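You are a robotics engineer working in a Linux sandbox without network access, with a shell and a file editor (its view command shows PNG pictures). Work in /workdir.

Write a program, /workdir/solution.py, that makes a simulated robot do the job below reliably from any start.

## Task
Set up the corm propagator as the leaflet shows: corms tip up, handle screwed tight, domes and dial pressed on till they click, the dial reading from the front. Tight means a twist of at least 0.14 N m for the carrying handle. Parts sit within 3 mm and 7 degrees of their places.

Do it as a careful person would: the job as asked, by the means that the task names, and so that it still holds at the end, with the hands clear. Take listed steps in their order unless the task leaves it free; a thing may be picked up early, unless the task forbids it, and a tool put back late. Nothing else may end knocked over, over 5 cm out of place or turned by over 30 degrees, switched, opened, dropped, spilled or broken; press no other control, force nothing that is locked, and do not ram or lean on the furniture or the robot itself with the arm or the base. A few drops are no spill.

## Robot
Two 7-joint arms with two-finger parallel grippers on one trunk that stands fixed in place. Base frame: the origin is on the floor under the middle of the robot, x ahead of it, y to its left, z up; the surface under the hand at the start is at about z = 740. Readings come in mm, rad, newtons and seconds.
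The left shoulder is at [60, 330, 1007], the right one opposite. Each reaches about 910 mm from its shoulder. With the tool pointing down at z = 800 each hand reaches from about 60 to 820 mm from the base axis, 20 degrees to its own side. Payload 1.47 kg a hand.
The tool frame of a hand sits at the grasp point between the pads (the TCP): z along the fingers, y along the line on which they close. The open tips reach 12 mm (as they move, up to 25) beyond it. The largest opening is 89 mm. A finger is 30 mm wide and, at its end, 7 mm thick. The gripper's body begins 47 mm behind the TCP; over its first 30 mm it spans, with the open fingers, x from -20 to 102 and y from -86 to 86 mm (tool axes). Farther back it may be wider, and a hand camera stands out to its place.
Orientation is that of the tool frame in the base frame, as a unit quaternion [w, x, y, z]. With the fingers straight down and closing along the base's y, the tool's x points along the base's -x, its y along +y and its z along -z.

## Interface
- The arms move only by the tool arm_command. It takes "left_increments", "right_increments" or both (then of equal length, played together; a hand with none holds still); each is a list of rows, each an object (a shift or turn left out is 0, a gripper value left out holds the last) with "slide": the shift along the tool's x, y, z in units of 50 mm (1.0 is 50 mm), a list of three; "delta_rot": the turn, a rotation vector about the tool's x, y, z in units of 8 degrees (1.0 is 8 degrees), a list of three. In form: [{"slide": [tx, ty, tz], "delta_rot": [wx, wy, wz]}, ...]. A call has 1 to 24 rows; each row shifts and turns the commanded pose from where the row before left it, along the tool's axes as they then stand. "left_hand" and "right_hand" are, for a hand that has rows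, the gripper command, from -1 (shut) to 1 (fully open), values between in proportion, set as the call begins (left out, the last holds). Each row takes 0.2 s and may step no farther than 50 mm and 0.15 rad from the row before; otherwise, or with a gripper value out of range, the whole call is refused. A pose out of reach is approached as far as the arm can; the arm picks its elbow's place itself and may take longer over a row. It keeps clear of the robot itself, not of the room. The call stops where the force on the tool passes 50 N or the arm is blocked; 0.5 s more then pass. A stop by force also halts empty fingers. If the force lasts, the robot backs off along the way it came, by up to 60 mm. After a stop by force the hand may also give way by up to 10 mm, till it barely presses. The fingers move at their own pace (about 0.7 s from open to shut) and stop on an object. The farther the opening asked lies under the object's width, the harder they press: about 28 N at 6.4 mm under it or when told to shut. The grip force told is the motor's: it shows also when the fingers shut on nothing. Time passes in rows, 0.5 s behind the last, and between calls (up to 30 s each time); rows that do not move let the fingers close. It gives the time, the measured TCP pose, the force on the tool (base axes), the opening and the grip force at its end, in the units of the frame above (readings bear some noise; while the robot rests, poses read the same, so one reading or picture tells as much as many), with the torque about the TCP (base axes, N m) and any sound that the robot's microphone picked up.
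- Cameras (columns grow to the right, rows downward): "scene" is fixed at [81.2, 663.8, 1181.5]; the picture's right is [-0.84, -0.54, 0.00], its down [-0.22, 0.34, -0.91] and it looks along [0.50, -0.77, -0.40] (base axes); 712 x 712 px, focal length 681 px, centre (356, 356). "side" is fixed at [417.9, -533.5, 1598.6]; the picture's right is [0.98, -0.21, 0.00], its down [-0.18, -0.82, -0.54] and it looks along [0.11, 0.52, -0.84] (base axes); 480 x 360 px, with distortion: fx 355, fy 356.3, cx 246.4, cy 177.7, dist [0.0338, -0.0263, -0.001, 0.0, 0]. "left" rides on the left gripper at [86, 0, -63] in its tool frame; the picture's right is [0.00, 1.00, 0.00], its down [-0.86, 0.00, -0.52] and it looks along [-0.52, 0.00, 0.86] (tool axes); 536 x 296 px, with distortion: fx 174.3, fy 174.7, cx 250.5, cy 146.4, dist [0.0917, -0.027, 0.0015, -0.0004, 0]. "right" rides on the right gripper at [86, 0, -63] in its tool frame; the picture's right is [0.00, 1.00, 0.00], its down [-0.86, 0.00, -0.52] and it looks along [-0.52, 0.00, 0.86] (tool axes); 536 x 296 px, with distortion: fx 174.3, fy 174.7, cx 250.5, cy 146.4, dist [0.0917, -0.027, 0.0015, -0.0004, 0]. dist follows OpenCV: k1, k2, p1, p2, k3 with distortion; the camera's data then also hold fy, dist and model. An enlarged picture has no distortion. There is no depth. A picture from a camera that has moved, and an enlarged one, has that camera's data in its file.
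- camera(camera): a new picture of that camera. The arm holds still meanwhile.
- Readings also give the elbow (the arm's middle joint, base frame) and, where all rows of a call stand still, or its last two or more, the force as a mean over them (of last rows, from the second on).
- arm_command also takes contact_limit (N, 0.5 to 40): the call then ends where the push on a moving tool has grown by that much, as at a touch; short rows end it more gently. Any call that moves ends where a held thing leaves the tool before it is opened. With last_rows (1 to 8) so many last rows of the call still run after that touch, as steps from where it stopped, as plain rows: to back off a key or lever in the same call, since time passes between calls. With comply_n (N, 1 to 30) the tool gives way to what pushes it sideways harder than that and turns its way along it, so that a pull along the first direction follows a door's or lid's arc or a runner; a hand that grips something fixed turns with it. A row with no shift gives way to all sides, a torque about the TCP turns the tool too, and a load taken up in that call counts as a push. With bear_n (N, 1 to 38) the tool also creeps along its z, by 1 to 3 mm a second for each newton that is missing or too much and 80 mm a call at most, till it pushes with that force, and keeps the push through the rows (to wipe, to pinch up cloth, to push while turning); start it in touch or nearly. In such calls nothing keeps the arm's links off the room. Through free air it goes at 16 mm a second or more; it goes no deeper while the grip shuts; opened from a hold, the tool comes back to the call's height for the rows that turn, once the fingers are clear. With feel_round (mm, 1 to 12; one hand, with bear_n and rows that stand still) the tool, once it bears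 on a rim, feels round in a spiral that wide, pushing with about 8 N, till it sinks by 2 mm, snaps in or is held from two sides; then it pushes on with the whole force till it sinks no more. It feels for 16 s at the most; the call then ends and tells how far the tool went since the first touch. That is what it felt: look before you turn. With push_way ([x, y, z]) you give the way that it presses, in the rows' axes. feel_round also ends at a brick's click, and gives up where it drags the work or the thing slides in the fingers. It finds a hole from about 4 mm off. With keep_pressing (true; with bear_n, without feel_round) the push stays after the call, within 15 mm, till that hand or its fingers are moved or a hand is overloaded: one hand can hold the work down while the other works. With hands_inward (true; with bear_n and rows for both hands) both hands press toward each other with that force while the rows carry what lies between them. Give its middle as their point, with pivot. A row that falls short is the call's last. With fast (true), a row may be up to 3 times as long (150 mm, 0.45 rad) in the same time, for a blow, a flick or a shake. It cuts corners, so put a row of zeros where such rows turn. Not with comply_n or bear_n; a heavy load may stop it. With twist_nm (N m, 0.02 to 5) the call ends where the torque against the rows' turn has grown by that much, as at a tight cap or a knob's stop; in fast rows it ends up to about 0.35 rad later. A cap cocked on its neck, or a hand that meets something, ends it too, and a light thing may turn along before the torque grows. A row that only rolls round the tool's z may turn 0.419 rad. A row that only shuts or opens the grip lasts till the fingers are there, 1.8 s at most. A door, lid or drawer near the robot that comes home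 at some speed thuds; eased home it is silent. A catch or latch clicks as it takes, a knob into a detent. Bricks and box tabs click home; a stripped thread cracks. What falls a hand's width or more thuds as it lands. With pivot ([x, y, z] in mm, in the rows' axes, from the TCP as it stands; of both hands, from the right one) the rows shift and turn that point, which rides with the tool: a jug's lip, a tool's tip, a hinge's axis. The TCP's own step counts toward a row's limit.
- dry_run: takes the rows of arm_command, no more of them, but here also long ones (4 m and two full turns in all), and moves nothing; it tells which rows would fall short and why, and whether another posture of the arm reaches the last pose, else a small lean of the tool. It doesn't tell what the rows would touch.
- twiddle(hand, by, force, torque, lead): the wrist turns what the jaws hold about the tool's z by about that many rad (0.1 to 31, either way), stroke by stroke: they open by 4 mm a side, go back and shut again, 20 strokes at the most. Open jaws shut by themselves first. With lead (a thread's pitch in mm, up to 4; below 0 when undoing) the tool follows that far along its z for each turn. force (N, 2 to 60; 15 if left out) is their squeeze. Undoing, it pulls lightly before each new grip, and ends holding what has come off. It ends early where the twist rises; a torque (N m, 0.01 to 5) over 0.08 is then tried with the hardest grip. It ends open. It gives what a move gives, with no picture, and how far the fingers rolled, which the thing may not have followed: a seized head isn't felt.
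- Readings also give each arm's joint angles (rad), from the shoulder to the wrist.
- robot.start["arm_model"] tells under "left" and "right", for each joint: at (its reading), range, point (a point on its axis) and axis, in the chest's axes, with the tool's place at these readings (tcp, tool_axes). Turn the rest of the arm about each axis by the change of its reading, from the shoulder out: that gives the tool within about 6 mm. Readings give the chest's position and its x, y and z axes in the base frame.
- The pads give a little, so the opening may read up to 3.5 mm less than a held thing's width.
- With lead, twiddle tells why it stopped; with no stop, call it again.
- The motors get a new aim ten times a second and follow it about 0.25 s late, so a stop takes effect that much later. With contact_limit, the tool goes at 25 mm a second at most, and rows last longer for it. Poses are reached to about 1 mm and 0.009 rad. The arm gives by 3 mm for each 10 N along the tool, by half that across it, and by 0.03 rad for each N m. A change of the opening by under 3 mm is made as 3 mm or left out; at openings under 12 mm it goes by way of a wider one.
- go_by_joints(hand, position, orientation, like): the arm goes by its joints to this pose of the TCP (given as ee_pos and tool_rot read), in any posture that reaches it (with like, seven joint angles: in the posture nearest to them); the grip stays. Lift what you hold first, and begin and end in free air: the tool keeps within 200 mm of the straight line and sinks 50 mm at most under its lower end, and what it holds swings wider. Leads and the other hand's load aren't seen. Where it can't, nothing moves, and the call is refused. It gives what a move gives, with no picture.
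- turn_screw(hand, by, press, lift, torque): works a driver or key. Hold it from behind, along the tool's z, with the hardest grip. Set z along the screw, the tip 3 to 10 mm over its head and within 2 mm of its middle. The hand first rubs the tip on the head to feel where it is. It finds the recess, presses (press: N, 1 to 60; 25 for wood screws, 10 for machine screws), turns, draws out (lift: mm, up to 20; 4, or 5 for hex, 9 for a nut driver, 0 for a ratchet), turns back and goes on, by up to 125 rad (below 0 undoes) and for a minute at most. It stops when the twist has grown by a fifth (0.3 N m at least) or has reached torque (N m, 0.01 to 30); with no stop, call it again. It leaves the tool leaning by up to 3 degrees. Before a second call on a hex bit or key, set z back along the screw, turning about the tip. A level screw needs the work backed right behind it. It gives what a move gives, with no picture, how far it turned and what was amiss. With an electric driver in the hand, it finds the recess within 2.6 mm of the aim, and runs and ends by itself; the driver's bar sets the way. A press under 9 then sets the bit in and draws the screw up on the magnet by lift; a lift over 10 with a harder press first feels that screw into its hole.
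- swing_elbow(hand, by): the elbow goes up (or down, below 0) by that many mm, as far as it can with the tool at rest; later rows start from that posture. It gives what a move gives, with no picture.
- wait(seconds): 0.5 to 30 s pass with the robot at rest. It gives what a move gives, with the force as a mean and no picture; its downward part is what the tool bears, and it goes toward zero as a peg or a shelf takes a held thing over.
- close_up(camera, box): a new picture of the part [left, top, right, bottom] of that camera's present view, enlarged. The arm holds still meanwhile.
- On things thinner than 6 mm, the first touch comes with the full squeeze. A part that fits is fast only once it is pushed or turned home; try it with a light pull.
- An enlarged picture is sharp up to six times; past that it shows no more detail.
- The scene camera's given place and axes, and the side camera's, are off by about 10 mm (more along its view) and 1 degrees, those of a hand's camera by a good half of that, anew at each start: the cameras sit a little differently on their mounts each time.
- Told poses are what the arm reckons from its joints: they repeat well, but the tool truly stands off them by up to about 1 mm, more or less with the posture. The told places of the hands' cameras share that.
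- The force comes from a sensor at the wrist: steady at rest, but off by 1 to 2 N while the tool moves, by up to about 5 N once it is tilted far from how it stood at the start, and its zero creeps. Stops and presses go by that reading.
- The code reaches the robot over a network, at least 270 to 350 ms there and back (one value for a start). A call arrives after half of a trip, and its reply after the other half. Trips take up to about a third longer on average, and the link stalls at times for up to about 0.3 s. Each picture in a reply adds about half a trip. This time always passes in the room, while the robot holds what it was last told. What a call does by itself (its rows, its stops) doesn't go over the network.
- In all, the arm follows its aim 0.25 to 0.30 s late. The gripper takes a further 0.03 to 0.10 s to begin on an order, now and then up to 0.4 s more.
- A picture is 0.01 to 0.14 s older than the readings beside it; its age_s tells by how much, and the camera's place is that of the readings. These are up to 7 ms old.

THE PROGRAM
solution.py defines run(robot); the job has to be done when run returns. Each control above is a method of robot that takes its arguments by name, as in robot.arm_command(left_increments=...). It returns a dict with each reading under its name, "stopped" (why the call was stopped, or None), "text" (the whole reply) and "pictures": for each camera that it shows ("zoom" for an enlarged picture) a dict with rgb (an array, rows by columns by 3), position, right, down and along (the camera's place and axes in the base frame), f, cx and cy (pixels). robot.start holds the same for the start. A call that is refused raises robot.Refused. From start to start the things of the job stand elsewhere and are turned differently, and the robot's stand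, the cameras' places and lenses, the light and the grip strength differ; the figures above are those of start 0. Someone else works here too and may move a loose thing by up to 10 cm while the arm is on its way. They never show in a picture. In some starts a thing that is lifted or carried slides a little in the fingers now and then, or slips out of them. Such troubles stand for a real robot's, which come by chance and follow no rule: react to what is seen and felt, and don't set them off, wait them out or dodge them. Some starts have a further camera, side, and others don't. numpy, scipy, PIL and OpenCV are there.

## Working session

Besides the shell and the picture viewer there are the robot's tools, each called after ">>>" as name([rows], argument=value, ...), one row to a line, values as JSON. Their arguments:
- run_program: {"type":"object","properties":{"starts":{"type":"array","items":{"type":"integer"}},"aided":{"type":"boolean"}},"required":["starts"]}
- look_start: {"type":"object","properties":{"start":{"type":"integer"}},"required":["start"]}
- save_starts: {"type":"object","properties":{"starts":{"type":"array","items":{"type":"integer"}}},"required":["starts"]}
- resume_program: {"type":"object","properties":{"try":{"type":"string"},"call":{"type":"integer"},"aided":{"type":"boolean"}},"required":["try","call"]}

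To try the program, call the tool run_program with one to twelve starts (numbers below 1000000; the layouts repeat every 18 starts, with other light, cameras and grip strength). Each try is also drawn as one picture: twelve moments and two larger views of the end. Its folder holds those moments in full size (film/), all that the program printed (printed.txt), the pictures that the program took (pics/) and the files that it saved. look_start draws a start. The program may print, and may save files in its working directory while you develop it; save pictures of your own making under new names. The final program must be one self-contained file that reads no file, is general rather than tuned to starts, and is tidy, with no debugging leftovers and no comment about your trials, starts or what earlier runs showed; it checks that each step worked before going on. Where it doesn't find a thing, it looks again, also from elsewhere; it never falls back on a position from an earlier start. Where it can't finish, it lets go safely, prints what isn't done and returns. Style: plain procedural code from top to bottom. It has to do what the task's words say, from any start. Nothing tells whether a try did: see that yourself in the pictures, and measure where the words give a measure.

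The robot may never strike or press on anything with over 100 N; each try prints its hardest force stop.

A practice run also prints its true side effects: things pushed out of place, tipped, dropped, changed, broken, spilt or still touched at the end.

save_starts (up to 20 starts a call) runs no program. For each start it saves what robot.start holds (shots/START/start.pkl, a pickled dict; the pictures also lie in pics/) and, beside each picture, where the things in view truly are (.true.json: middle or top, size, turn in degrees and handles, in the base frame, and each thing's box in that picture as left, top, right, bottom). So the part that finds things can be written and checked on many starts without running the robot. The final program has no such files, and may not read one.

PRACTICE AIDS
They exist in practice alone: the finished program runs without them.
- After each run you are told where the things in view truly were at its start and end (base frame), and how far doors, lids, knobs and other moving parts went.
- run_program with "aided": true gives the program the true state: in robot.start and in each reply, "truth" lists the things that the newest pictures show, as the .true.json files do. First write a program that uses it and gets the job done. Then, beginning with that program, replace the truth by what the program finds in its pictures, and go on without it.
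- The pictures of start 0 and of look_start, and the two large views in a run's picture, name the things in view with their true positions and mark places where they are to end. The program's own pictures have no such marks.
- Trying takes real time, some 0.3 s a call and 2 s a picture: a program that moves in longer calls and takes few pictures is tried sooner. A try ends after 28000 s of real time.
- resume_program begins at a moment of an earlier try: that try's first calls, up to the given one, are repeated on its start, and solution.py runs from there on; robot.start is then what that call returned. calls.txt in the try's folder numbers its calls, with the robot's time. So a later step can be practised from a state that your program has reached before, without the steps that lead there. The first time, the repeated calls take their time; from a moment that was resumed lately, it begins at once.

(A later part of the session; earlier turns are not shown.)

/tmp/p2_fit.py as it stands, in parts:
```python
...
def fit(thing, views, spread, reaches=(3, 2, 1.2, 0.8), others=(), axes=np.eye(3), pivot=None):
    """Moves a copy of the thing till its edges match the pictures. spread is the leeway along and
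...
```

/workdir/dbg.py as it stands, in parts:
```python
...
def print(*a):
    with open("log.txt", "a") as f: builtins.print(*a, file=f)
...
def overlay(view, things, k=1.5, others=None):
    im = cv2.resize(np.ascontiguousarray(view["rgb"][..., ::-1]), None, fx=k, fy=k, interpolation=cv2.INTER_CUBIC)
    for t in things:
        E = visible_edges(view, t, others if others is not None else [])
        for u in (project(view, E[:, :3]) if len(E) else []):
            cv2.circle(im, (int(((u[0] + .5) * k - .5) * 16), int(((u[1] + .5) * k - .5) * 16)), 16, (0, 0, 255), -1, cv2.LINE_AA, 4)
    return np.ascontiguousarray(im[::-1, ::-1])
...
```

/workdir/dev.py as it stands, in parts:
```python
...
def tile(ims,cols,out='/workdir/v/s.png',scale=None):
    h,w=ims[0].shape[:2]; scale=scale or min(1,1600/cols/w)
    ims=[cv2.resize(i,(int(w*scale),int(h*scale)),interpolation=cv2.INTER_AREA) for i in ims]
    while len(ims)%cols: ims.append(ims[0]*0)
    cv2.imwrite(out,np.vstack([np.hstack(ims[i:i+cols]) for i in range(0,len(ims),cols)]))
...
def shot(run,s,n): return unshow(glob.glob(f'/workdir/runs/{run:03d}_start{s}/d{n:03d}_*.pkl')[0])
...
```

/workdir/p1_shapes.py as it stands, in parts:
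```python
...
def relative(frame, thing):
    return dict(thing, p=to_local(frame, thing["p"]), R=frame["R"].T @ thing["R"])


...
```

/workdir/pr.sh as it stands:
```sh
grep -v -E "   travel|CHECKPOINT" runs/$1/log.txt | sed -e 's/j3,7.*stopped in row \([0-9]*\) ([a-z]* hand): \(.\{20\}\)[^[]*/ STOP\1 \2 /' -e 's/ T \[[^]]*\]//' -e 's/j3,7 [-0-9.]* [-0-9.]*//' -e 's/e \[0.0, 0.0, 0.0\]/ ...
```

```bash
cd /workdir; sh pr.sh 028_start26 | grep -A26 "===== handle" | cut -c1-170; sh pr.sh 028_start26 | grep -B8 -A3 "LOST handle" | cut -c1-170;  sh pr.sh 028_start26 | grep -B6 -A8 "LOST black" | cut -c1-250 | grep -v -E "^right|^chest"; sh pr.sh 028_start24 | grep -B6 -A8 "LOST black" | cut -c1-250| grep -v -E "^right|^chest"; ls runs/028_start26/*.jpg | sed -n 16,45p | cut -d/ -f3 | tr '\n' ' '
```

```text
===== handle [ 0.  0. 16.] 133.1
   swing [0.1 0.7 0.1] 135.9 [460.1, 430.7, 1020.1]  yaw 45.0 F [0.1, -0.4, -0.1] gap 88.7 0.0   []
   swing [ 0.2  0.3 -0.4] 139.5 [454.5, -197.4, 994.6]  yaw -6.8 F [0.0, 0.1, 0.4] gap 88.7 0.1   []
plan handle 26.9 (array([ 455., -285.,  744.]), ('right', 0, (340.0), (19.193239246882804)))
hover handle 0.65 handle [455.21, -284.94, 743.99] yaw 90.00 lean 0.00 match 0.93/201 moved [-0.2  0.2 -0. ] 
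   shut 156.0 [456.1, -284.9, 861.4] e [0.9, 0.0, 0.2] yaw -20.0 F [0.1, 0.3, 0.6] gap 30.1 28.0   []
see base [492.05, 47.82, 739.14] yaw -91.54 lean 0.00 match 0.99/518 moved [0.4 0.  0. ]
carried handle [490.95, 47.71, 782.98] yaw 129.15 lean 0.29 match 0.93/176 slid 0.1 
near base [491.97, 47.77, 738.93] yaw -91.54 lean 0.00 match 0.98/394 off [-0.1 -0.1 -0.2] TRUE-EST [-15.0, 0.2, 17.1] yaw -92.0 tilt 0
   lower [ 1.7  0.2 17.1] 178.1 [493.5, 47.6, 890.5]  yaw 19.3 F [0.6, 0.2, 0.7] gap 29.4 27.7  STOP3 the force on the too []
RETRY handle 0 0
see base [492.33, 47.85, 739.36] yaw -91.44 lean 0.00 match 0.98/516 moved [0.3 0.  0.2]
carried handle [490.33, 47.01, 781.05] yaw 129.15 lean 0.38 match 0.66/174 slid 1.2 
near base [492.27, 47.69, 739.26] yaw -91.44 lean 0.00 match 0.98/399 off [-0.1 -0.2 -0.1] TRUE-EST [-15.3, 0.3, 16.7] yaw -92.0 tilt 0
   lower [1.1 0.1 4.5] 195.2 [493.6, 48.0, 877.9]  yaw 19.3 F [-0.2, -0.3, 0.5] gap 29.4 27.7  STOP12 the force on the too []
   rolled [ 2.3 -0.4  4.6] 205.3 [493.8, 47.3, 878.0]  yaw -280.9 F [1.0, 0.1, 4.1] gap 29.4 27.5   []
   pulled 207.6 [493.1, 47.7, 881.6] e [-0.7, 0.4, -1.4] yaw -280.9 F [0.2, 0.1, -0.5] gap 29.4 27.8   []
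RETRY handle 0 0
see base [492.11, 47.94, 739.13] yaw -91.43 lean 0.00 match 0.99/514 moved [-0.2  0.1 -0.2]
carried handle [492.03, 47.78, 779.56] yaw 129.26 lean 0.34 match 0.66/174 slid 1.5 
near base [492.07, 47.86, 739.0] yaw -91.43 lean 0.00 match 0.98/395 off [-0.  -0.1 -0.1] TRUE-EST [-15.1, 0.1, 17.0] yaw -92.0 tilt 0
   lower [ 0.3 -0.2  4.2] 235.6 [494.2, 48.5, 877.6]  yaw 19.5 F [0.2, 0.1, 0.8] gap 29.4 27.5  STOP13 the force on the too []
   rolled [ 1.6 -0.8  4.4] 245.7 [494.4, 48.1, 877.8]  yaw -280.6 F [1.4, -0.3, 2.9] gap 29.4 27.7   []
   pulled 248.2 [494.0, 49.1, 881.5] e [-0.4, 1.0, -1.3] yaw -280.6 F [-0.2, -0.1, -0.5] gap 29.4 27.7   []
RETRY handle 1.2 0
see base [491.9, 47.92, 738.84] yaw -91.46 lean 0.00 match 0.99/515 moved [-0.2 -0.  -0.3]
carried handle [491.99, 48.9, 779.03] yaw 128.70 lean 0.34 match 0.66/174 slid 1.4 
RETRY handle -2.5 0
see base [492.12, 47.97, 739.02] yaw -91.47 lean 0.00 match 0.98/521 moved [0.1 0.4 0.1]
carried handle [493.23, 47.48, 779.83] yaw 128.92 lean 0.85 match 0.60/174 slid 1.3 
near base [492.14, 47.94, 738.95] yaw -91.47 lean 0.00 match 0.97/396 off [ 0.  -0.  -0.1] TRUE-EST [-15.1, 0.1, 17.0] yaw -92.0 tilt 0
   lower [-0.1 -0.4  3.1] 473.8 [498.2, 49.1, 876.5]  yaw 19.6 F [-0.3, -0.4, 0.8] gap 29.4 28.2  STOP14 the force on the too []
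   rolled [ 1.9 -2.2  2.5] 484.3 [498.2, 48.9, 875.9]  yaw -281.1 F [1.1, -0.5, 4.0] gap 29.4 27.9   []
   pulled 486.5 [498.1, 49.5, 879.6] e [-0.1, 0.6, -1.3] yaw -281.1 F [0.3, -0.3, -0.1] gap 29.4 28.1   []
RETRY handle 4 0
LOST handle [496.9  50.7 900.2] _elbow: [170.9, -201.0, 1250.9]
right joints allow a turn about the tool's z of: [2.269, -5.061]
chest position: [0.1, -0.0, 1007.2]
chest axes: [[1.0, 0.0, 0.0], [0.0, 1.0, 0.0], [0.0, 0.0, 1.0]]
   swing [-0.  -1.   0.3] 6620.9 [454.3, -198.7, 995.3]  yaw -6.4 F [0.6, 0.0, 0.6] gap 16.1 0.1   []
    missing {'handle': 1, 'dome': 1}
plan label 25.5 (array([ 460., -200.,  744.]), ('right', 0, (271.5532413071412), (-91.17039935978181)))
   swing [-0.1  0.2  0.2] 6625.9 [460.0, -200.0, 980.2]  yaw -88.7 F [0.5, 0.1, 0.6] gap 88.7 0.1   []
hover black label 0.81 label [460.26, -199.61, 744.0] yaw 91.43 lean 0.00 match 0.99/189 moved [ 0.2  0.6 -0. ] TRUE-EST [-0.3, -0.4, 0.0] yaw -89.0 tilt 0
   shut 6642.9 [460.9, -200.0, 802.5] e [0.6, -0.4, 0.0] yaw -88.6 F [-0.2, 0.0, 0.5] gap 2.8 24.9   []
LOST black label [ 460.  -199.8  907.1] : [84.9, -322.9, 1304.2]
stopped in row 5 (right hand): the held thing left the tool; the commanded pose is now the measured one
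[{'name': 'black corm label', 'centre': [403.0, -175.0, 750.0], 'size': [32.0, 3.0, 50.0], 'yaw': -121.0, 'tilt': 109, 'foot_top_z': [740.0, 759.0]}, {'name': 'clear dome', 'centre
   swing [-0.1 -0.3 -0.3] 6654.7 [454.2, -198.0, 994.7]  yaw -6.6 F [0.7, -0.7, -0.1] gap 16.1 0.0   []
    missing {'handle': 1, 'dome': 1, 'black label': 1}
plan label 25.5 (array([ 460., -135.,  744.]), ('left', 0, (89.53354869618596), (88.82960064021819)))
===== black label [-100.  -42.   16.] 1170.2
   swing [ 0.5 -0.   0.1] 1179.5 [459.1, -277.4, 995.1]  yaw -17.8 F [0.2, -0.2, 0.0] gap 16.0 0.1   []
plan label 24.4 (array([ 457., -236.,  744.]), ('right', 0, (271.1280541054917), (-91.35536555471691)))
   swing [0.  0.4 0.1] 1184.6 [457.3, -235.5, 980.1]  yaw -89.0 F [-0.1, -0.3, -0.3] gap 88.8 0.1   []
hover black label 0.69 label [459.23, -235.4, 744.0] yaw 90.47 lean 0.00 match 1.00/187 moved [ 2.   0.5 -0. ] TRUE-EST [0.8, 0.4, 0.0] yaw -90.0 tilt 0
   shut 1198.8 [459.5, -235.0, 802.5] e [0.3, 0.4, 0.0] yaw -89.5 F [0.8, -0.3, -0.1] gap 2.8 25.0   []
LOST black label [470.9 100.3 845.9] 
[{'name': 'black corm label', 'centre': [555.0, 98.0, 781.0], 'size': [32.0, 3.0, 50.0], 'yaw': -92.0, 'tilt': 4, 'foot_top_z': [756.0, 806.0]}]
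   swing [-0.1 -0.1  0. ] 1218.3 [458.5, -277.5, 995.0]  yaw -17.9 F [0.0, 0.0, -0.4] gap 16.0 0.0   []
d016_survey.jpg d017_base.jpg d018_refind.jpg d019_spot.jpg d020_base.jpg d021_refind.jpg d022_survey.jpg d023_hover.jpg d024_base.jpg d025_seat.jpg d026_base.jpg d027_seat.jpg d028_base.jpg d029_seat.jpg d030_base.jpg d031_seat.jpg d032_base.jpg d033_seat.jpg d034_base.jpg d035_seat.jpg d036_base.jpg d037_seat.jpg d038_base.jpg d039_seat.jpg d040_base.jpg d041_seat.jpg d042_lost.jpg d043_survey.jpg d044_survey.jpg d045_survey.jpg 
```

```bash
cd /workdir; cat > t2.py <<'E'
from dev import *
ims=[]
for n in (25,27,41):
    v,things,_=shot(28,26,n); part=things[0]; H=v["hands"][0]
    best=[]
    for rot in (-6,-3,0,3,6):
        R=Rot.from_rotvec(H["R"][:,1]*np.radians(rot)).as_matrix(); piv=H["p"]+H["R"][:,2]*12
        s=dict(part,p=piv+R@(part["p"]-piv),R=R@part["R"])
        best.append(fit(s,[v],(3,0.3,3,0.5,8,0),(3,2,1.2,0.8,0.6),[],axes=H["R"],pivot=piv))
    f=max(best,key=lambda f:f["match"]); rel=relative(H,f)
    print(n,rel["p"].round(1),"tilt %.1f"%np.degrees(np.arctan2(rel["R"][0,2],-rel["R"][2,2])),[round(b["match"],2) for b in best])
    ims.append(overlay(v,[part]))
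ims.append(overlay(shot(28,26,42)[0],[]))
tile(ims,2,'v/a.png')
E
python3 t2.py; awk '$1>165 && $1<182' runs/028_start26/trace.txt | sed "s/('left.*('right'/R/" | cut -c1-120; awk '$2>165 && $2<182' runs/028_start26/calls.txt
```

```text
25 [  0.8  -0.9 117.7] tilt -0.1 [0.76, 0.87, 0.94, 0.85, 0.81]
27 [  3.4  -0.9 117.5] tilt -0.3 [0.67, 0.69, 0.75, 0.76, 0.76]
41 [ 12.6  -0.8 116.4] tilt -4.6 [0.67, 0.66, 0.68, 0.68, 0.79]
168.0 R, [491.2, 48.4, 900.7], [169.0, -205.9, 1255.1], [0.929, 0.414, -0.244, 1.702, 0.113, 1.038, -2.833]) []
169.4 R, [492.6, 47.9, 900.5], [170.2, -205.2, 1254.0], [0.925, 0.417, -0.244, 1.698, 0.113, 1.038, -2.836]) []
170.8 R, [490.9, 48.5, 890.8], [171.2, -204.0, 1253.0], [0.925, 0.424, -0.239, 1.716, 0.115, 1.012, -2.834]) []
172.3 R, [492.4, 48.2, 890.8], [171.9, -203.9, 1252.0], [0.922, 0.429, -0.237, 1.71, 0.117, 1.018, -2.838]) []
173.7 R, [492.9, 47.9, 890.8], [171.9, -203.9, 1252.0], [0.92, 0.428, -0.237, 1.712, 0.119, 1.014, -2.841]) []
175.2 R, [493.3, 48.3, 890.8], [171.7, -203.0, 1251.9], [0.92, 0.429, -0.237, 1.709, 0.117, 1.014, -2.838]) []
176.6 R, [493.5, 48.2, 890.7], [172.0, -204.1, 1252.0], [0.92, 0.428, -0.237, 1.712, 0.117, 1.011, -2.838]) []
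178.1 R, [493.5, 47.6, 890.5], [171.1, -205.0, 1253.1], [0.92, 0.422, -0.236, 1.721, 0.112, 1.002, -2.834]) []
179.6 R, [492.0, 47.9, 890.2], [170.9, -204.1, 1253.2], [0.92, 0.428, -0.236, 1.714, 0.112, 1.014, -2.833]) []
181.4 R, [492.3, 48.1, 900.8], [170.0, -205.9, 1253.9], [0.918, 0.415, -0.234, 1.7, 0.106, 1.038, -2.829]) []
80 165.2 s close_up
81 166.0 s close_up
82 168.0 s arm_command
83 169.4 s arm_command
84 170.8 s arm_command
85 172.3 s arm_command
86 173.7 s arm_command
87 175.2 s arm_command
88 176.6 s arm_command
89 178.1 s arm_command
90 179.6 s arm_command
91 181.4 s arm_command
```

View /workdir/v/a.png

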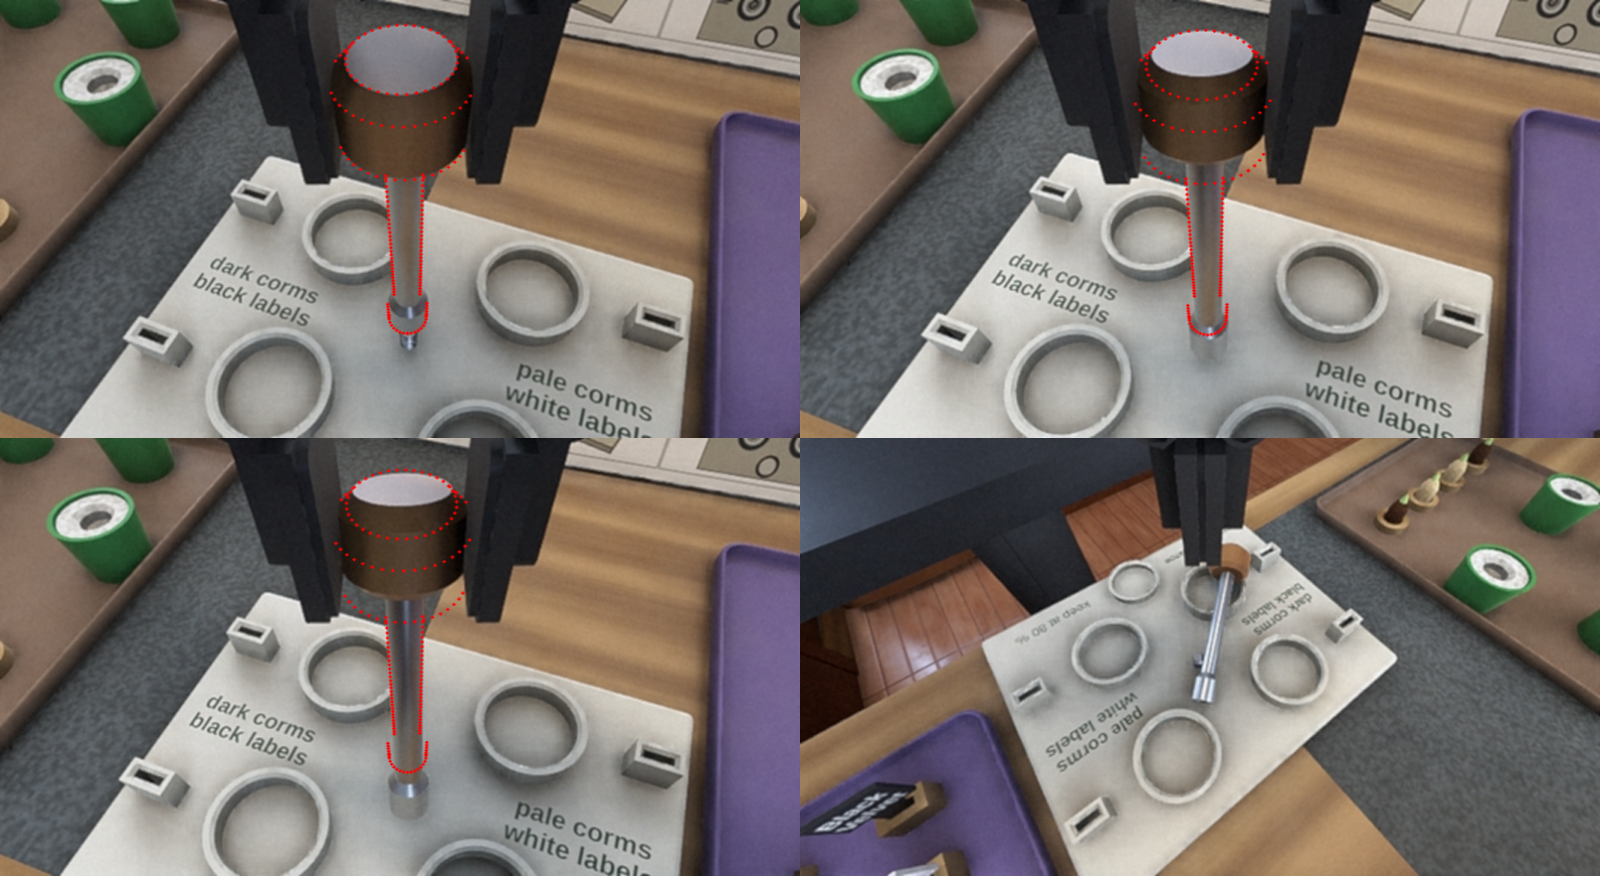

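```bash
cd /workdir; for s in 24 26 27 33 36; do echo "== $s" $(grep -h -E "^   shut|^LOST" runs/028_start$s/log.txt | sed -e 's/.* gap \([0-9.]*\) \([0-9.]*\) .*/\1\/\2/' -e 's/LOST.*/LOST/' | head -24); done; for s in 24 27 33; do grep -h -B7 "^LOST" runs/028_start$s/log.txt | grep -E "shut|travel|LOST" | sed -e 's/ e \[[^]]*\]//' -e 's/ T \[[^]]*\]//' -e 's/j3,7 [-0-9.]* [-0-9.]*//' | cut -c1-150; done; grep -h -B7 "^LOST black" runs/028_start26/log.txt | grep -E "shut|travel|LOST" | cut -c1-150
```

```text
== 24 29.6/27.9 33.6/28.5 46.4/27.8 46.4/27.7 46.4/27.9 46.4/28.3 15.6/27.9 15.6/27.9 15.6/27.6 15.2/28.0 14.0/28.3 14.0/27.9 14.0/27.9 13.6/28.1 2.8/24.7 2.8/25.2 2.8/25.2 2.8/25.0 LOST 2.8/24.9
== 26 30.1/28.0 LOST 33.5/27.6 46.5/27.9 45.9/27.9 46.5/27.5 45.9/28.0 45.9/27.9 45.9/27.8 45.9/27.2 45.9/28.2 45.9/27.9 45.9/27.3 46.5/27.6 45.9/27.8 16.1/27.7 15.2/27.7 15.5/28.2 15.5/28.0 15.2/27.5 15.2/28.2 15.2/27.8 15.5/27.5 15.5/28.3
== 27 29.5/22.2 33.6/22.4 46.3/22.1 46.3/22.2 46.3/21.6 46.3/21.7 15.6/21.8 15.6/22.0 16.1/21.9 15.1/22.1 LOST 13.9/22.1 13.9/21.9 13.9/21.5 13.9/22.2 2.9/18.9 2.9/18.5 2.9/18.9 2.9/18.8
== 33 29.7/27.9 33.6/28.3 LOST 46.5/28.0 46.5/27.7 46.9/27.5 45.8/27.8 15.7/28.5 15.0/27.8 15.7/27.9 15.0/27.5 14.0/28.0 14.0/28.1 14.0/27.5 14.0/28.0 2.8/24.8 2.8/25.1 2.8/25.6 2.8/24.8 LOST 2.8/25.2
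== 36 29.6/27.3 33.5/27.0 46.8/27.2 46.0/26.8 46.4/27.0 46.4/26.9 15.6/27.1 15.6/26.5 16.0/26.8 15.2/26.9 14.0/26.8 14.0/27.0 14.0/26.6 14.0/27.2 2.9/23.5 2.9/24.0 2.9/23.5 2.9/23.6
   travel 1186.1 [457.3, -236.6, 980.2] yaw -88.9 F [0.2, -0.3, -0.4] gap 15.6 0.1   []
   travel 1188.5 [456.2, -236.4, 842.7] yaw -88.9 F [0.3, -0.3, -0.1] gap 15.6 0.1   []
   shut 1198.8 [459.5, -235.0, 802.5] yaw -89.5 F [0.8, -0.3, -0.1] gap 2.8 25.0   []
   travel 1203.2 [458.6, -235.1, 941.7] yaw -89.4 F [0.1, 0.0, -0.5] gap 0.0 22.7   []
   travel 1206.9 [470.6, 100.4, 942.1] yaw -91.4 F [0.2, -0.4, -0.4] gap 0.0 22.7   []
   travel 1209.0 [470.9, 100.3, 845.9] yaw -91.4 F [0.2, -0.2, -0.2] gap 0.0 22.7   []
LOST black label [470.9 100.3 845.9] 
   travel 767.3 [465.4, 389.0, 994.9] yaw 70.0 F [0.8, 0.5, -0.8] gap 27.6 0.1   []
   travel 770.0 [465.1, 387.9, 821.1] yaw 70.0 F [0.7, 0.5, -0.8] gap 27.6 0.0   []
   shut 781.2 [465.4, 388.0, 781.8] yaw 70.0 F [0.9, 0.7, -0.8] gap 15.1 22.1   []
   travel 784.9 [465.6, 387.5, 848.6] yaw 70.0 F [0.7, 0.7, -0.9] gap 15.1 22.2   []
   travel 788.1 [476.8, 47.1, 849.7] yaw -17.4 F [1.0, 0.8, -0.8] gap 0.0 17.7  stopped in row 13 (left hand): the held thing left the tool; the comma
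LOST dark corm [476.8  47.1 849.7] w: [45.0, -338.0, 1304.0]
   travel 279.1 [558.9, -366.9, 995.3] yaw -31.2 F [-0.3, 0.2, -0.4] gap 45.8 0.0   []
   travel 282.0 [559.0, -367.5, 816.9] yaw -31.2 F [-0.2, 0.0, -0.4] gap 45.8 0.0   []
   shut 295.4 [559.0, -368.2, 777.1] yaw -30.8 F [-0.1, 0.1, 0.0] gap 33.6 28.3   []
   travel 299.2 [559.0, -367.6, 841.7] yaw -30.8 F [0.0, 0.2, -0.6] gap 33.6 28.2   []
   travel 302.7 [446.6, -4.4, 839.8] yaw -31.9 F [-0.5, 0.3, -0.4] gap 0.0 22.2  stopped in row 14 (right hand): the held thing left the tool; the com
LOST dial [446.6  -4.4 839.8] elbow: [156.0, -236.8, 1273.0]
   travel 1263.3 [508.5, -234.9, 979.9] yaw -93.5 F [0.7, -0.3, -0.2] gap 15.7 0.1   []
   travel 1265.9 [508.4, -234.3, 842.6] yaw -93.5 F [0.9, 0.1, -0.3] gap 15.7 0.0   []
   shut 1276.2 [509.6, -234.2, 802.4] yaw -90.2 F [0.9, 0.3, 0.0] gap 2.8 24.8   []
   travel 1280.5 [509.0, -234.1, 941.5] yaw -90.3 F [0.6, 0.5, -0.1] gap 0.0 22.5   []
   travel 1284.2 [498.4, 95.9, 940.2] yaw -91.9 F [0.3, -0.1, -0.4] gap 0.0 22.7   []
   travel 1286.3 [498.1, 96.1, 844.6] yaw -91.9 F [0.7, 0.1, 0.0] gap 0.0 22.9   []
LOST black label [498.1  96.1 844.6] 
   travel 6627.4 [460.3, -200.5, 980.3] e [0.2, -0.3, 0.1] yaw -88.4 F [0.5, -0.3, 0.0] T [0.04, 0.07, -0.02] gap 15.5 0.1 j3,7 -0.061 -1.279  []
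   travel 6629.8 [461.3, -200.6, 842.2] e [1.2, -0.4, -0.3] yaw -88.4 F [0.6, 0.0, 0.8] T [-0.01, 0.1, -0.01] gap 15.5 0.0 j3,7 -0.058 -1.292  []
   shut 6642.9 [460.9, -200.0, 802.5] e [0.6, -0.4, 0.0] yaw -88.6 F [-0.2, 0.0, 0.5] T [-0.01, 0.15, -0.01] gap 2.8 24.9 j3,7 -0.054 -1.288  []
   travel 6646.8 [460.0, -199.8, 907.1] e [0.0, 0.0, 0.0] yaw -88.5 F [0.5, -0.3, 0.2] T [0.03, 0.08, -0.01] gap 0.0 22.5 j3,7 -0.047 -1.274 stopped i
LOST black label [ 460.  -199.8  907.1] : [84.9, -322.9, 1304.2]
```

```bash
cd /workdir && ls && wc -l p*.py dbg.py && cat mk.sh && cat p1_shapes.py
```

```text
__pycache__
bak1
c0L.npy
c0R.npy
cp.py
dbg.py
dev.py
ed.py
fitbase.py
fitfing.py
geo.py
lib0.py
lib1.py
log.txt
mk.sh
mont.py
p1_shapes.py
p2_fit.py
p2b_find.py
p3_move.py
p4_plan.py
p5_look.py
p6_base.py
p7_parts.py
p8_run.py
pics
pr.sh
runs
sheet.py
shots
solution.py
start0
t1.py
t2.py
tv.py
v
vis0.py
x1.py
x10.py
x11.py
x12.py
x2.py
x3.py
x4.py
x5.py
x6.py
x7.py
x8.py
x9.py
xlib.py
  243 p1_shapes.py
  132 p2_fit.py
  102 p2b_find.py
  157 p3_move.py
  136 p4_plan.py
  137 p5_look.py
   93 p6_base.py
  228 p7_parts.py
   40 p8_run.py
   53 dbg.py
 1321 total
cat p1_shapes.py p2_fit.py p2b_find.py dbg.py p3_move.py p4_plan.py p5_look.py p6_base.py p7_parts.py p8_run.py > solution.py; echo "RESUME = '$1'" >> solution.py; python3 -m py_compile solution.py
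import numpy as np
import cv2
from scipy import ndimage
from scipy.spatial.transform import Rotation as Rot

UP = np.array([0.0, 0.0, 1.0])
SIDE = {"left": 1, "right": -1}
OPEN = 88.8
TABLE = 740.0
HIGH = 980.0

# ---------------------------------------------------------------- shapes
# All sizes are in mm. A thing's origin is the middle of its foot; that of the base lies under
# its stud, with x to the right and y to the back. Round parts are given as (height, radius).
PROFILES = {
    "cup": [(0, 19.5), (36, 23.5)],
    "corm": [(0, 6), (4, 8), (19, 8), (25, 5.8), (27, 3), (34, 0.6)],
    "dome": [(0, 26.8), (5.4, 26.8), (5.5, 23.5), (36.3, 22), (39.8, 19), (40, 7), (50.5, 7), (52, 5.8)],
    "dial": [(0, 17), (16, 17), (17.3, 15.5)],
    "handle": [(0, 7.5), (13.5, 7.5), (18, 4.75), (93, 4.75), (96, 15), (110.5, 15), (114.7, 11)],
}
CORNERS = [(-1, -1), (1, -1), (-1, 1), (1, 1)]
PLATE = 16.0
RINGS = [np.array([45.0 * i, 42.0 * j, PLATE]) for i, j in CORNERS]
SLOTS = [np.array([100.0 * i, 42.0 * j, PLATE]) for i, j in CORNERS]
DIAL_RING = np.array([0.0, -90.0, PLATE])
TRAY = (144.0, 123.0)


def turn(degrees):
    c, s = np.cos(np.radians(degrees)), np.sin(np.radians(degrees))
    return np.array([[c, -s, 0], [s, c, 0], [0, 0, 1.0]])


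def unit(v):
    return v / (np.linalg.norm(v, axis=-1, keepdims=True) + 1e-12)


def wrap(degrees):
    return (degrees + 180) % 360 - 180


def yaw_of(R):
    return np.degrees(np.arctan2(R[1, 0], R[0, 0]))


def lean_of(R):
    return np.degrees(np.arccos(np.clip(R[2, 2], -1, 1)))


def to_world(frame, P):
    return np.asarray(P, float) @ frame["R"].T + frame["p"]


def to_local(frame, P):
    return (np.asarray(P, float) - frame["p"]) @ frame["R"]


def placed(frame, thing):
    """A thing that is given in a frame, as it stands in the world."""
    return dict(thing, p=to_world(frame, thing["p"]), R=frame["R"] @ thing["R"])


def relative(frame, thing):
    return dict(thing, p=to_local(frame, thing["p"]), R=frame["R"].T @ thing["R"])


def tip_z(gap):
    """How far the fingertips reach beyond the TCP at this opening."""
    return np.sqrt(55.0 ** 2 - (35.5 - (OPEN - gap) / 2) ** 2) - 30.0


def box_distance(P, middle, half):
    d = np.abs(P - middle) - half
    return np.linalg.norm(np.maximum(d, 0), axis=-1) + np.minimum(d.max(-1), 0)


def round_distance(P, profile):
    z, r = np.array(profile, float).T
    side = np.hypot(P[..., 0], P[..., 1]) - np.interp(P[..., 2], z, r)
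    d = np.stack([side, np.maximum(z[0] - P[..., 2], P[..., 2] - z[-1])], -1)
    return np.linalg.norm(np.maximum(d, 0), axis=-1) + np.minimum(d.max(-1), 0)


def hand_boxes(gap):
    """The gripper as boxes (middle, half sizes) in the tool frame."""
    tip, y = tip_z(gap), gap / 2
    knuckle = 51 + 0.42 * gap
    boxes = [((0, 0, -62), (24, 50, 15)), ((0, 0, -150), (37, 50, 73)),
             ((-44, 0, -99), (12, 18, 20)), ((90, 0, -80), (16, 13, 18)), ((56, 0, -108), (22, 6, 18))]
    for s in (-1, 1):
        boxes += [((0, s * (y + 3.5), tip - 20), (16, 3.5, 20)),
                  ((0, s * (y + 10), tip - 27), (10, 3.5, 17)),
                  ((0, s * (y + 10), tip - 50), (15, 11, 10)),
                  ((0, s * (y + knuckle) / 2, tip - 66), (8, (knuckle - y) / 2, 16))]
    return [(np.array(m, float), np.array(h, float)) for m, h in boxes]


def distance(thing, P):
    """Rough signed distance of world points from a thing."""
    Q, kind = to_local(thing, P), thing["kind"]
    if kind == "hand":
        parts = [box_distance(Q, m, h) for m, h in hand_boxes(thing["gap"])]
    elif kind == "tray":
        parts = [box_distance(Q, (0, 0, 7), TRAY + (7,))]
    elif kind == "label":
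        parts = [box_distance(Q, (0, 0, 13), (6, 1.5, 13)), box_distance(Q, (0, 0, 38), (16, 1.5, 12))]
    elif kind == "block":
        parts = [box_distance(Q, (0, 0, 8), (12.25, 7.65, 8))]
    elif kind == "collar":
        parts = [np.maximum(round_distance(Q, [(0, 15), (8, 15)]), 9 - np.hypot(Q[..., 0], Q[..., 1]))]
    elif kind == "base":
        parts = [box_distance(Q, (0, -15, 8), (120, 97.5, 8)), round_distance(Q, [(16, 4), (26.5, 4), (28, 2.7)])]
        parts += [box_distance(Q, s + (0, 0, 8), (10.2, 5.6, 8)) for s in SLOTS]
        for c, inner, outer, top in [(c, 22.5, 25.5, 11) for c in RINGS] + [(DIAL_RING, 18.2, 20.5, 6)]:
            wall = round_distance(Q - c, [(0, outer), (top, outer)])
            parts.append(np.maximum(wall, inner - np.hypot(Q[..., 0] - c[0], Q[..., 1] - c[1])))
    else:
        parts = [round_distance(Q, PROFILES[kind])]
    return np.min(parts, axis=0)


# An outline is an array of edge samples: point, direction of the edge, way to its brighter side.
def circle(middle, radius, bright=0, count=48):
    a = np.arange(count) * 2 * np.pi / count
    out = np.c_[np.cos(a), np.sin(a), 0 * a]
    return np.c_[np.add(middle, radius * out), np.cross(UP, out), out * bright]


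def line(a, b, bright=(0, 0, 0), step=2.0):
    a, b = np.array(a, float), np.array(b, float)
    count = max(2, int(np.linalg.norm(b - a) / step))
    s = (np.arange(count)[:, None] + 0.5) / count
    return np.c_[a + s * (b - a), np.tile(unit(b - a), (count, 1)), np.tile(bright, (count, 1))]


def rectangle(middle, hx, hy, bright=0, cut=1.0, step=2.0):
    sides = []
    for s in (-1, 1):
        sides.append(line((cut - hx, s * hy, 0), (hx - cut, s * hy, 0), (0, s * bright, 0), step))
        sides.append(line((s * hx, cut - hy, 0), (s * hx, hy - cut, 0), (s * bright, 0, 0), step))
    sides = np.vstack(sides)
    sides[:, :3] += middle
    return sides


def flanks(eye, low, high, step=2.0):
    """The two silhouette lines of a cone between two (height, radius) pairs."""
    (z0, r0), (z1, r1) = low, high
    ratio = (r0 + (r1 - r0) * (eye[2] - z0) / (z1 - z0)) / max(np.hypot(eye[0], eye[1]), 1e-6)
    if abs(ratio) > 0.9:
        return np.zeros((0, 9))
    lines = []
    for s in (-1, 1):
        a = np.arctan2(eye[1], eye[0]) + s * np.arccos(ratio)
        out = np.array([np.cos(a), np.sin(a), 0])
        lines.append(line(r0 * out + z0 * UP, r1 * out + z1 * UP, step=step))
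    return np.vstack(lines)


def outline(thing, eye):
    """The edges of a thing in its own frame, for an eye at that place."""
    kind = thing["kind"]
    if kind == "hand":
        tip, y, edges = tip_z(thing["gap"]), thing["gap"] / 2, []
        for s in (-1, 1):
            edges += [line((15.3, s * (y + 7.2), tip - 13), (15.3, s * (y + 7.2), tip - 3), (0, s, 0), 1),
                      line((15.3, s * (y + 2.5), tip - 1.5), (15.3, s * (y + 6), tip - 1.5), UP, 0.4),
                      line((-12, s * y, tip - 0.7), (12, s * y, tip - 0.7), UP),
                      line((-15, s * y, tip - 25), (-15, s * y, tip - 6), (-1, 0, 0))]
    elif kind == "tray":
        edges = [rectangle(15 * UP, *TRAY, cut=15, step=8)]
    elif kind == "block":
        edges = [rectangle(16 * UP, 12.25, 7.65, step=0.7)]
    elif kind == "collar":
        edges = [circle(8 * UP, 15)]
    elif kind == "base":
        edges = [circle(DIAL_RING + 6 * UP, 20.5, -1), circle(DIAL_RING + 5.3 * UP, 17.4, 1)]
        if thing.get("rough"):
            edges += [rectangle((0, -15, 15), 120, 97.5, cut=8, step=3)]
        for ring, slot in zip(RINGS, SLOTS):
            edges += [circle(ring + 11 * UP, 25.5, -1), circle(ring + 9.8 * UP, 21.25, 1),
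                      rectangle(slot + 16.1 * UP, 10.25, 5.6, -1), rectangle(slot + 14.7 * UP, 6.5, 1.87, 1)]
    elif kind == "label":
        edges = []
        for y in (-1.5, 1.5):
            edges += [line((-15, y, 50), (15, y, 50))]
            for s in (-1, 1):
                edges += [line((s * 16, y, 27), (s * 16, y, 49)), line((s * 7, y, 26), (s * 15, y, 26)),
                          line((s * 6, y, 1), (s * 6, y, 25)), line((s * 0.5, y, 0), (s * 5.5, y, 0))]
        edges += [line((s * 16, -1, z), (s * 16, 1, z), step=0.5) for s in (-1, 1) for z in (26, 50)]
        edges += [line((s * 6, -1, 0), (s * 6, 1, 0), step=0.5) for s in (-1, 1)]
    else:
        shape = PROFILES[kind]
        edges = [flanks(eye, a, b) for a, b in zip(shape, shape[1:]) if b[0] - a[0] > 3]
        rims = {"cup": [(0.8, 19.6, 0), (36, 23.45, 0), (34, 19.9, -1), (31, 8.9, 1)],
                "corm": [(4, 8, 0), (27, 3, 0)],
                "dome": [(5.4, 26.8, 0), (36.3, 22, 0), (40.3, 7, -1), (50.5, 7, -1)],
                "dial": [(0, 17, 0), (16, 16.9, 0), (17.3, 14.8, -1)],
                "handle": [(0, 7.5, 0), (96, 14.9, 0), (110.5, 14.9, 0), (114.7, 11, 0)]}[kind]
        edges += [circle(z * UP, r, bright, int(16 + 2 * r)) for z, r, bright in rims]
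    return np.vstack(edges)


def disc(z, radius, count=8):
    return circle(z * UP, radius, count=count)[:, :3]


BRIM = rectangle(10 * UP, TRAY[0] - 14, TRAY[1] - 14, step=25)[:, :3]
PLAQUE = [(x, 0, z) for x in (-13, 0, 13) for z in (29, 47)]
SPROUT = [("green", True, disc(31, 0.7)), ("green", False, disc(31, 9))]
HOLDER = [("wood", True, [(x, y, 10) for x in (-9, 9) for y in (-4, 4)]), ("wood", False, [(-20, 0, 10), (20, 0, 10)])]
# Where a thing shows (or doesn't show) a colour.
MARKS = {
    "brown tray": [("brown", True, BRIM)],
    "purple tray": [("purple", True, BRIM)],
    "base": [("pale", True, disc(16, 78, 16))],
    "cup": [("green", True, disc(35, 22, 12)), ("pale", True, disc(34, 15))],
    "dark corm": SPROUT + [("dark", True, disc(16, 4.5))],
    "pale corm": SPROUT + [("dark", False, disc(16, 4.5)), ("wood", True, disc(16, 4.5))],
    "dome": [("pale", True, disc(52, 3.5)), ("green", False, disc(36, 21)), ("wood", False, disc(38, 15))],
    "dial": [("pale", True, disc(17.3, 11.5)), ("pale", False, disc(17.3, 20))],
    "handle": [("wood", True, np.r_[disc(114, 7), disc(103, 9)])],
    "black label": HOLDER + [("dark", True, PLAQUE)],
    "white label": HOLDER + [("pale", True, PLAQUE)],
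}
# Upright cylinders (x, y, top, radius) that a thing fits in.
COLUMNS = {
    "cup": [(0, 0, 36, 23.5)],
    "corm": [(0, 0, 25, 8), (0, 0, 34, 3)],
    "dome": [(0, 0, 6, 27), (0, 0, 40, 23.5), (0, 0, 52, 7)],
    "dial": [(0, 0, 17.3, 17)],
    "handle": [(0, 0, 115, 15)],
    "label": [(x, 0, 50, 3) for x in range(-14, 15, 7)] + [(-5, 0, 16, 9), (5, 0, 16, 9)],
    "tray": [(x, y, 15, 3) for x, y, _ in rectangle(0, TRAY[0] - 3, TRAY[1] - 3, step=12)[:, :3]],
    "base": [(0, 0, 28, 4), (0, -90, 22, 20.5)] + [(x, y, 27, 25.5) for x, y, _ in RINGS]
            + [(x + shift, y, 32, 7.5) for x, y, _ in SLOTS for shift in (-5, 5)],
}
# What corms and labels stand in on their trays.
STANDS = {kind: [{"kind": stand, "p": np.zeros(3), "R": np.eye(3)}] for kind, stand in (("corm", "collar"), ("label", "block"))}
# How a thing is held: height of the fingertips over its foot, its width there, opening on the way to it.
GRIPS = {"handle": (92.5, 29.6, 48), "dial": (8.5, 33.6, 46), "cup": (22, 46.1, 62), "corm": (12.5, 15.7, 28),
         "dome": (42, 14.1, 28), "label": (34, 2.9, 16), "slot": (3, 11.2, 26)}
```

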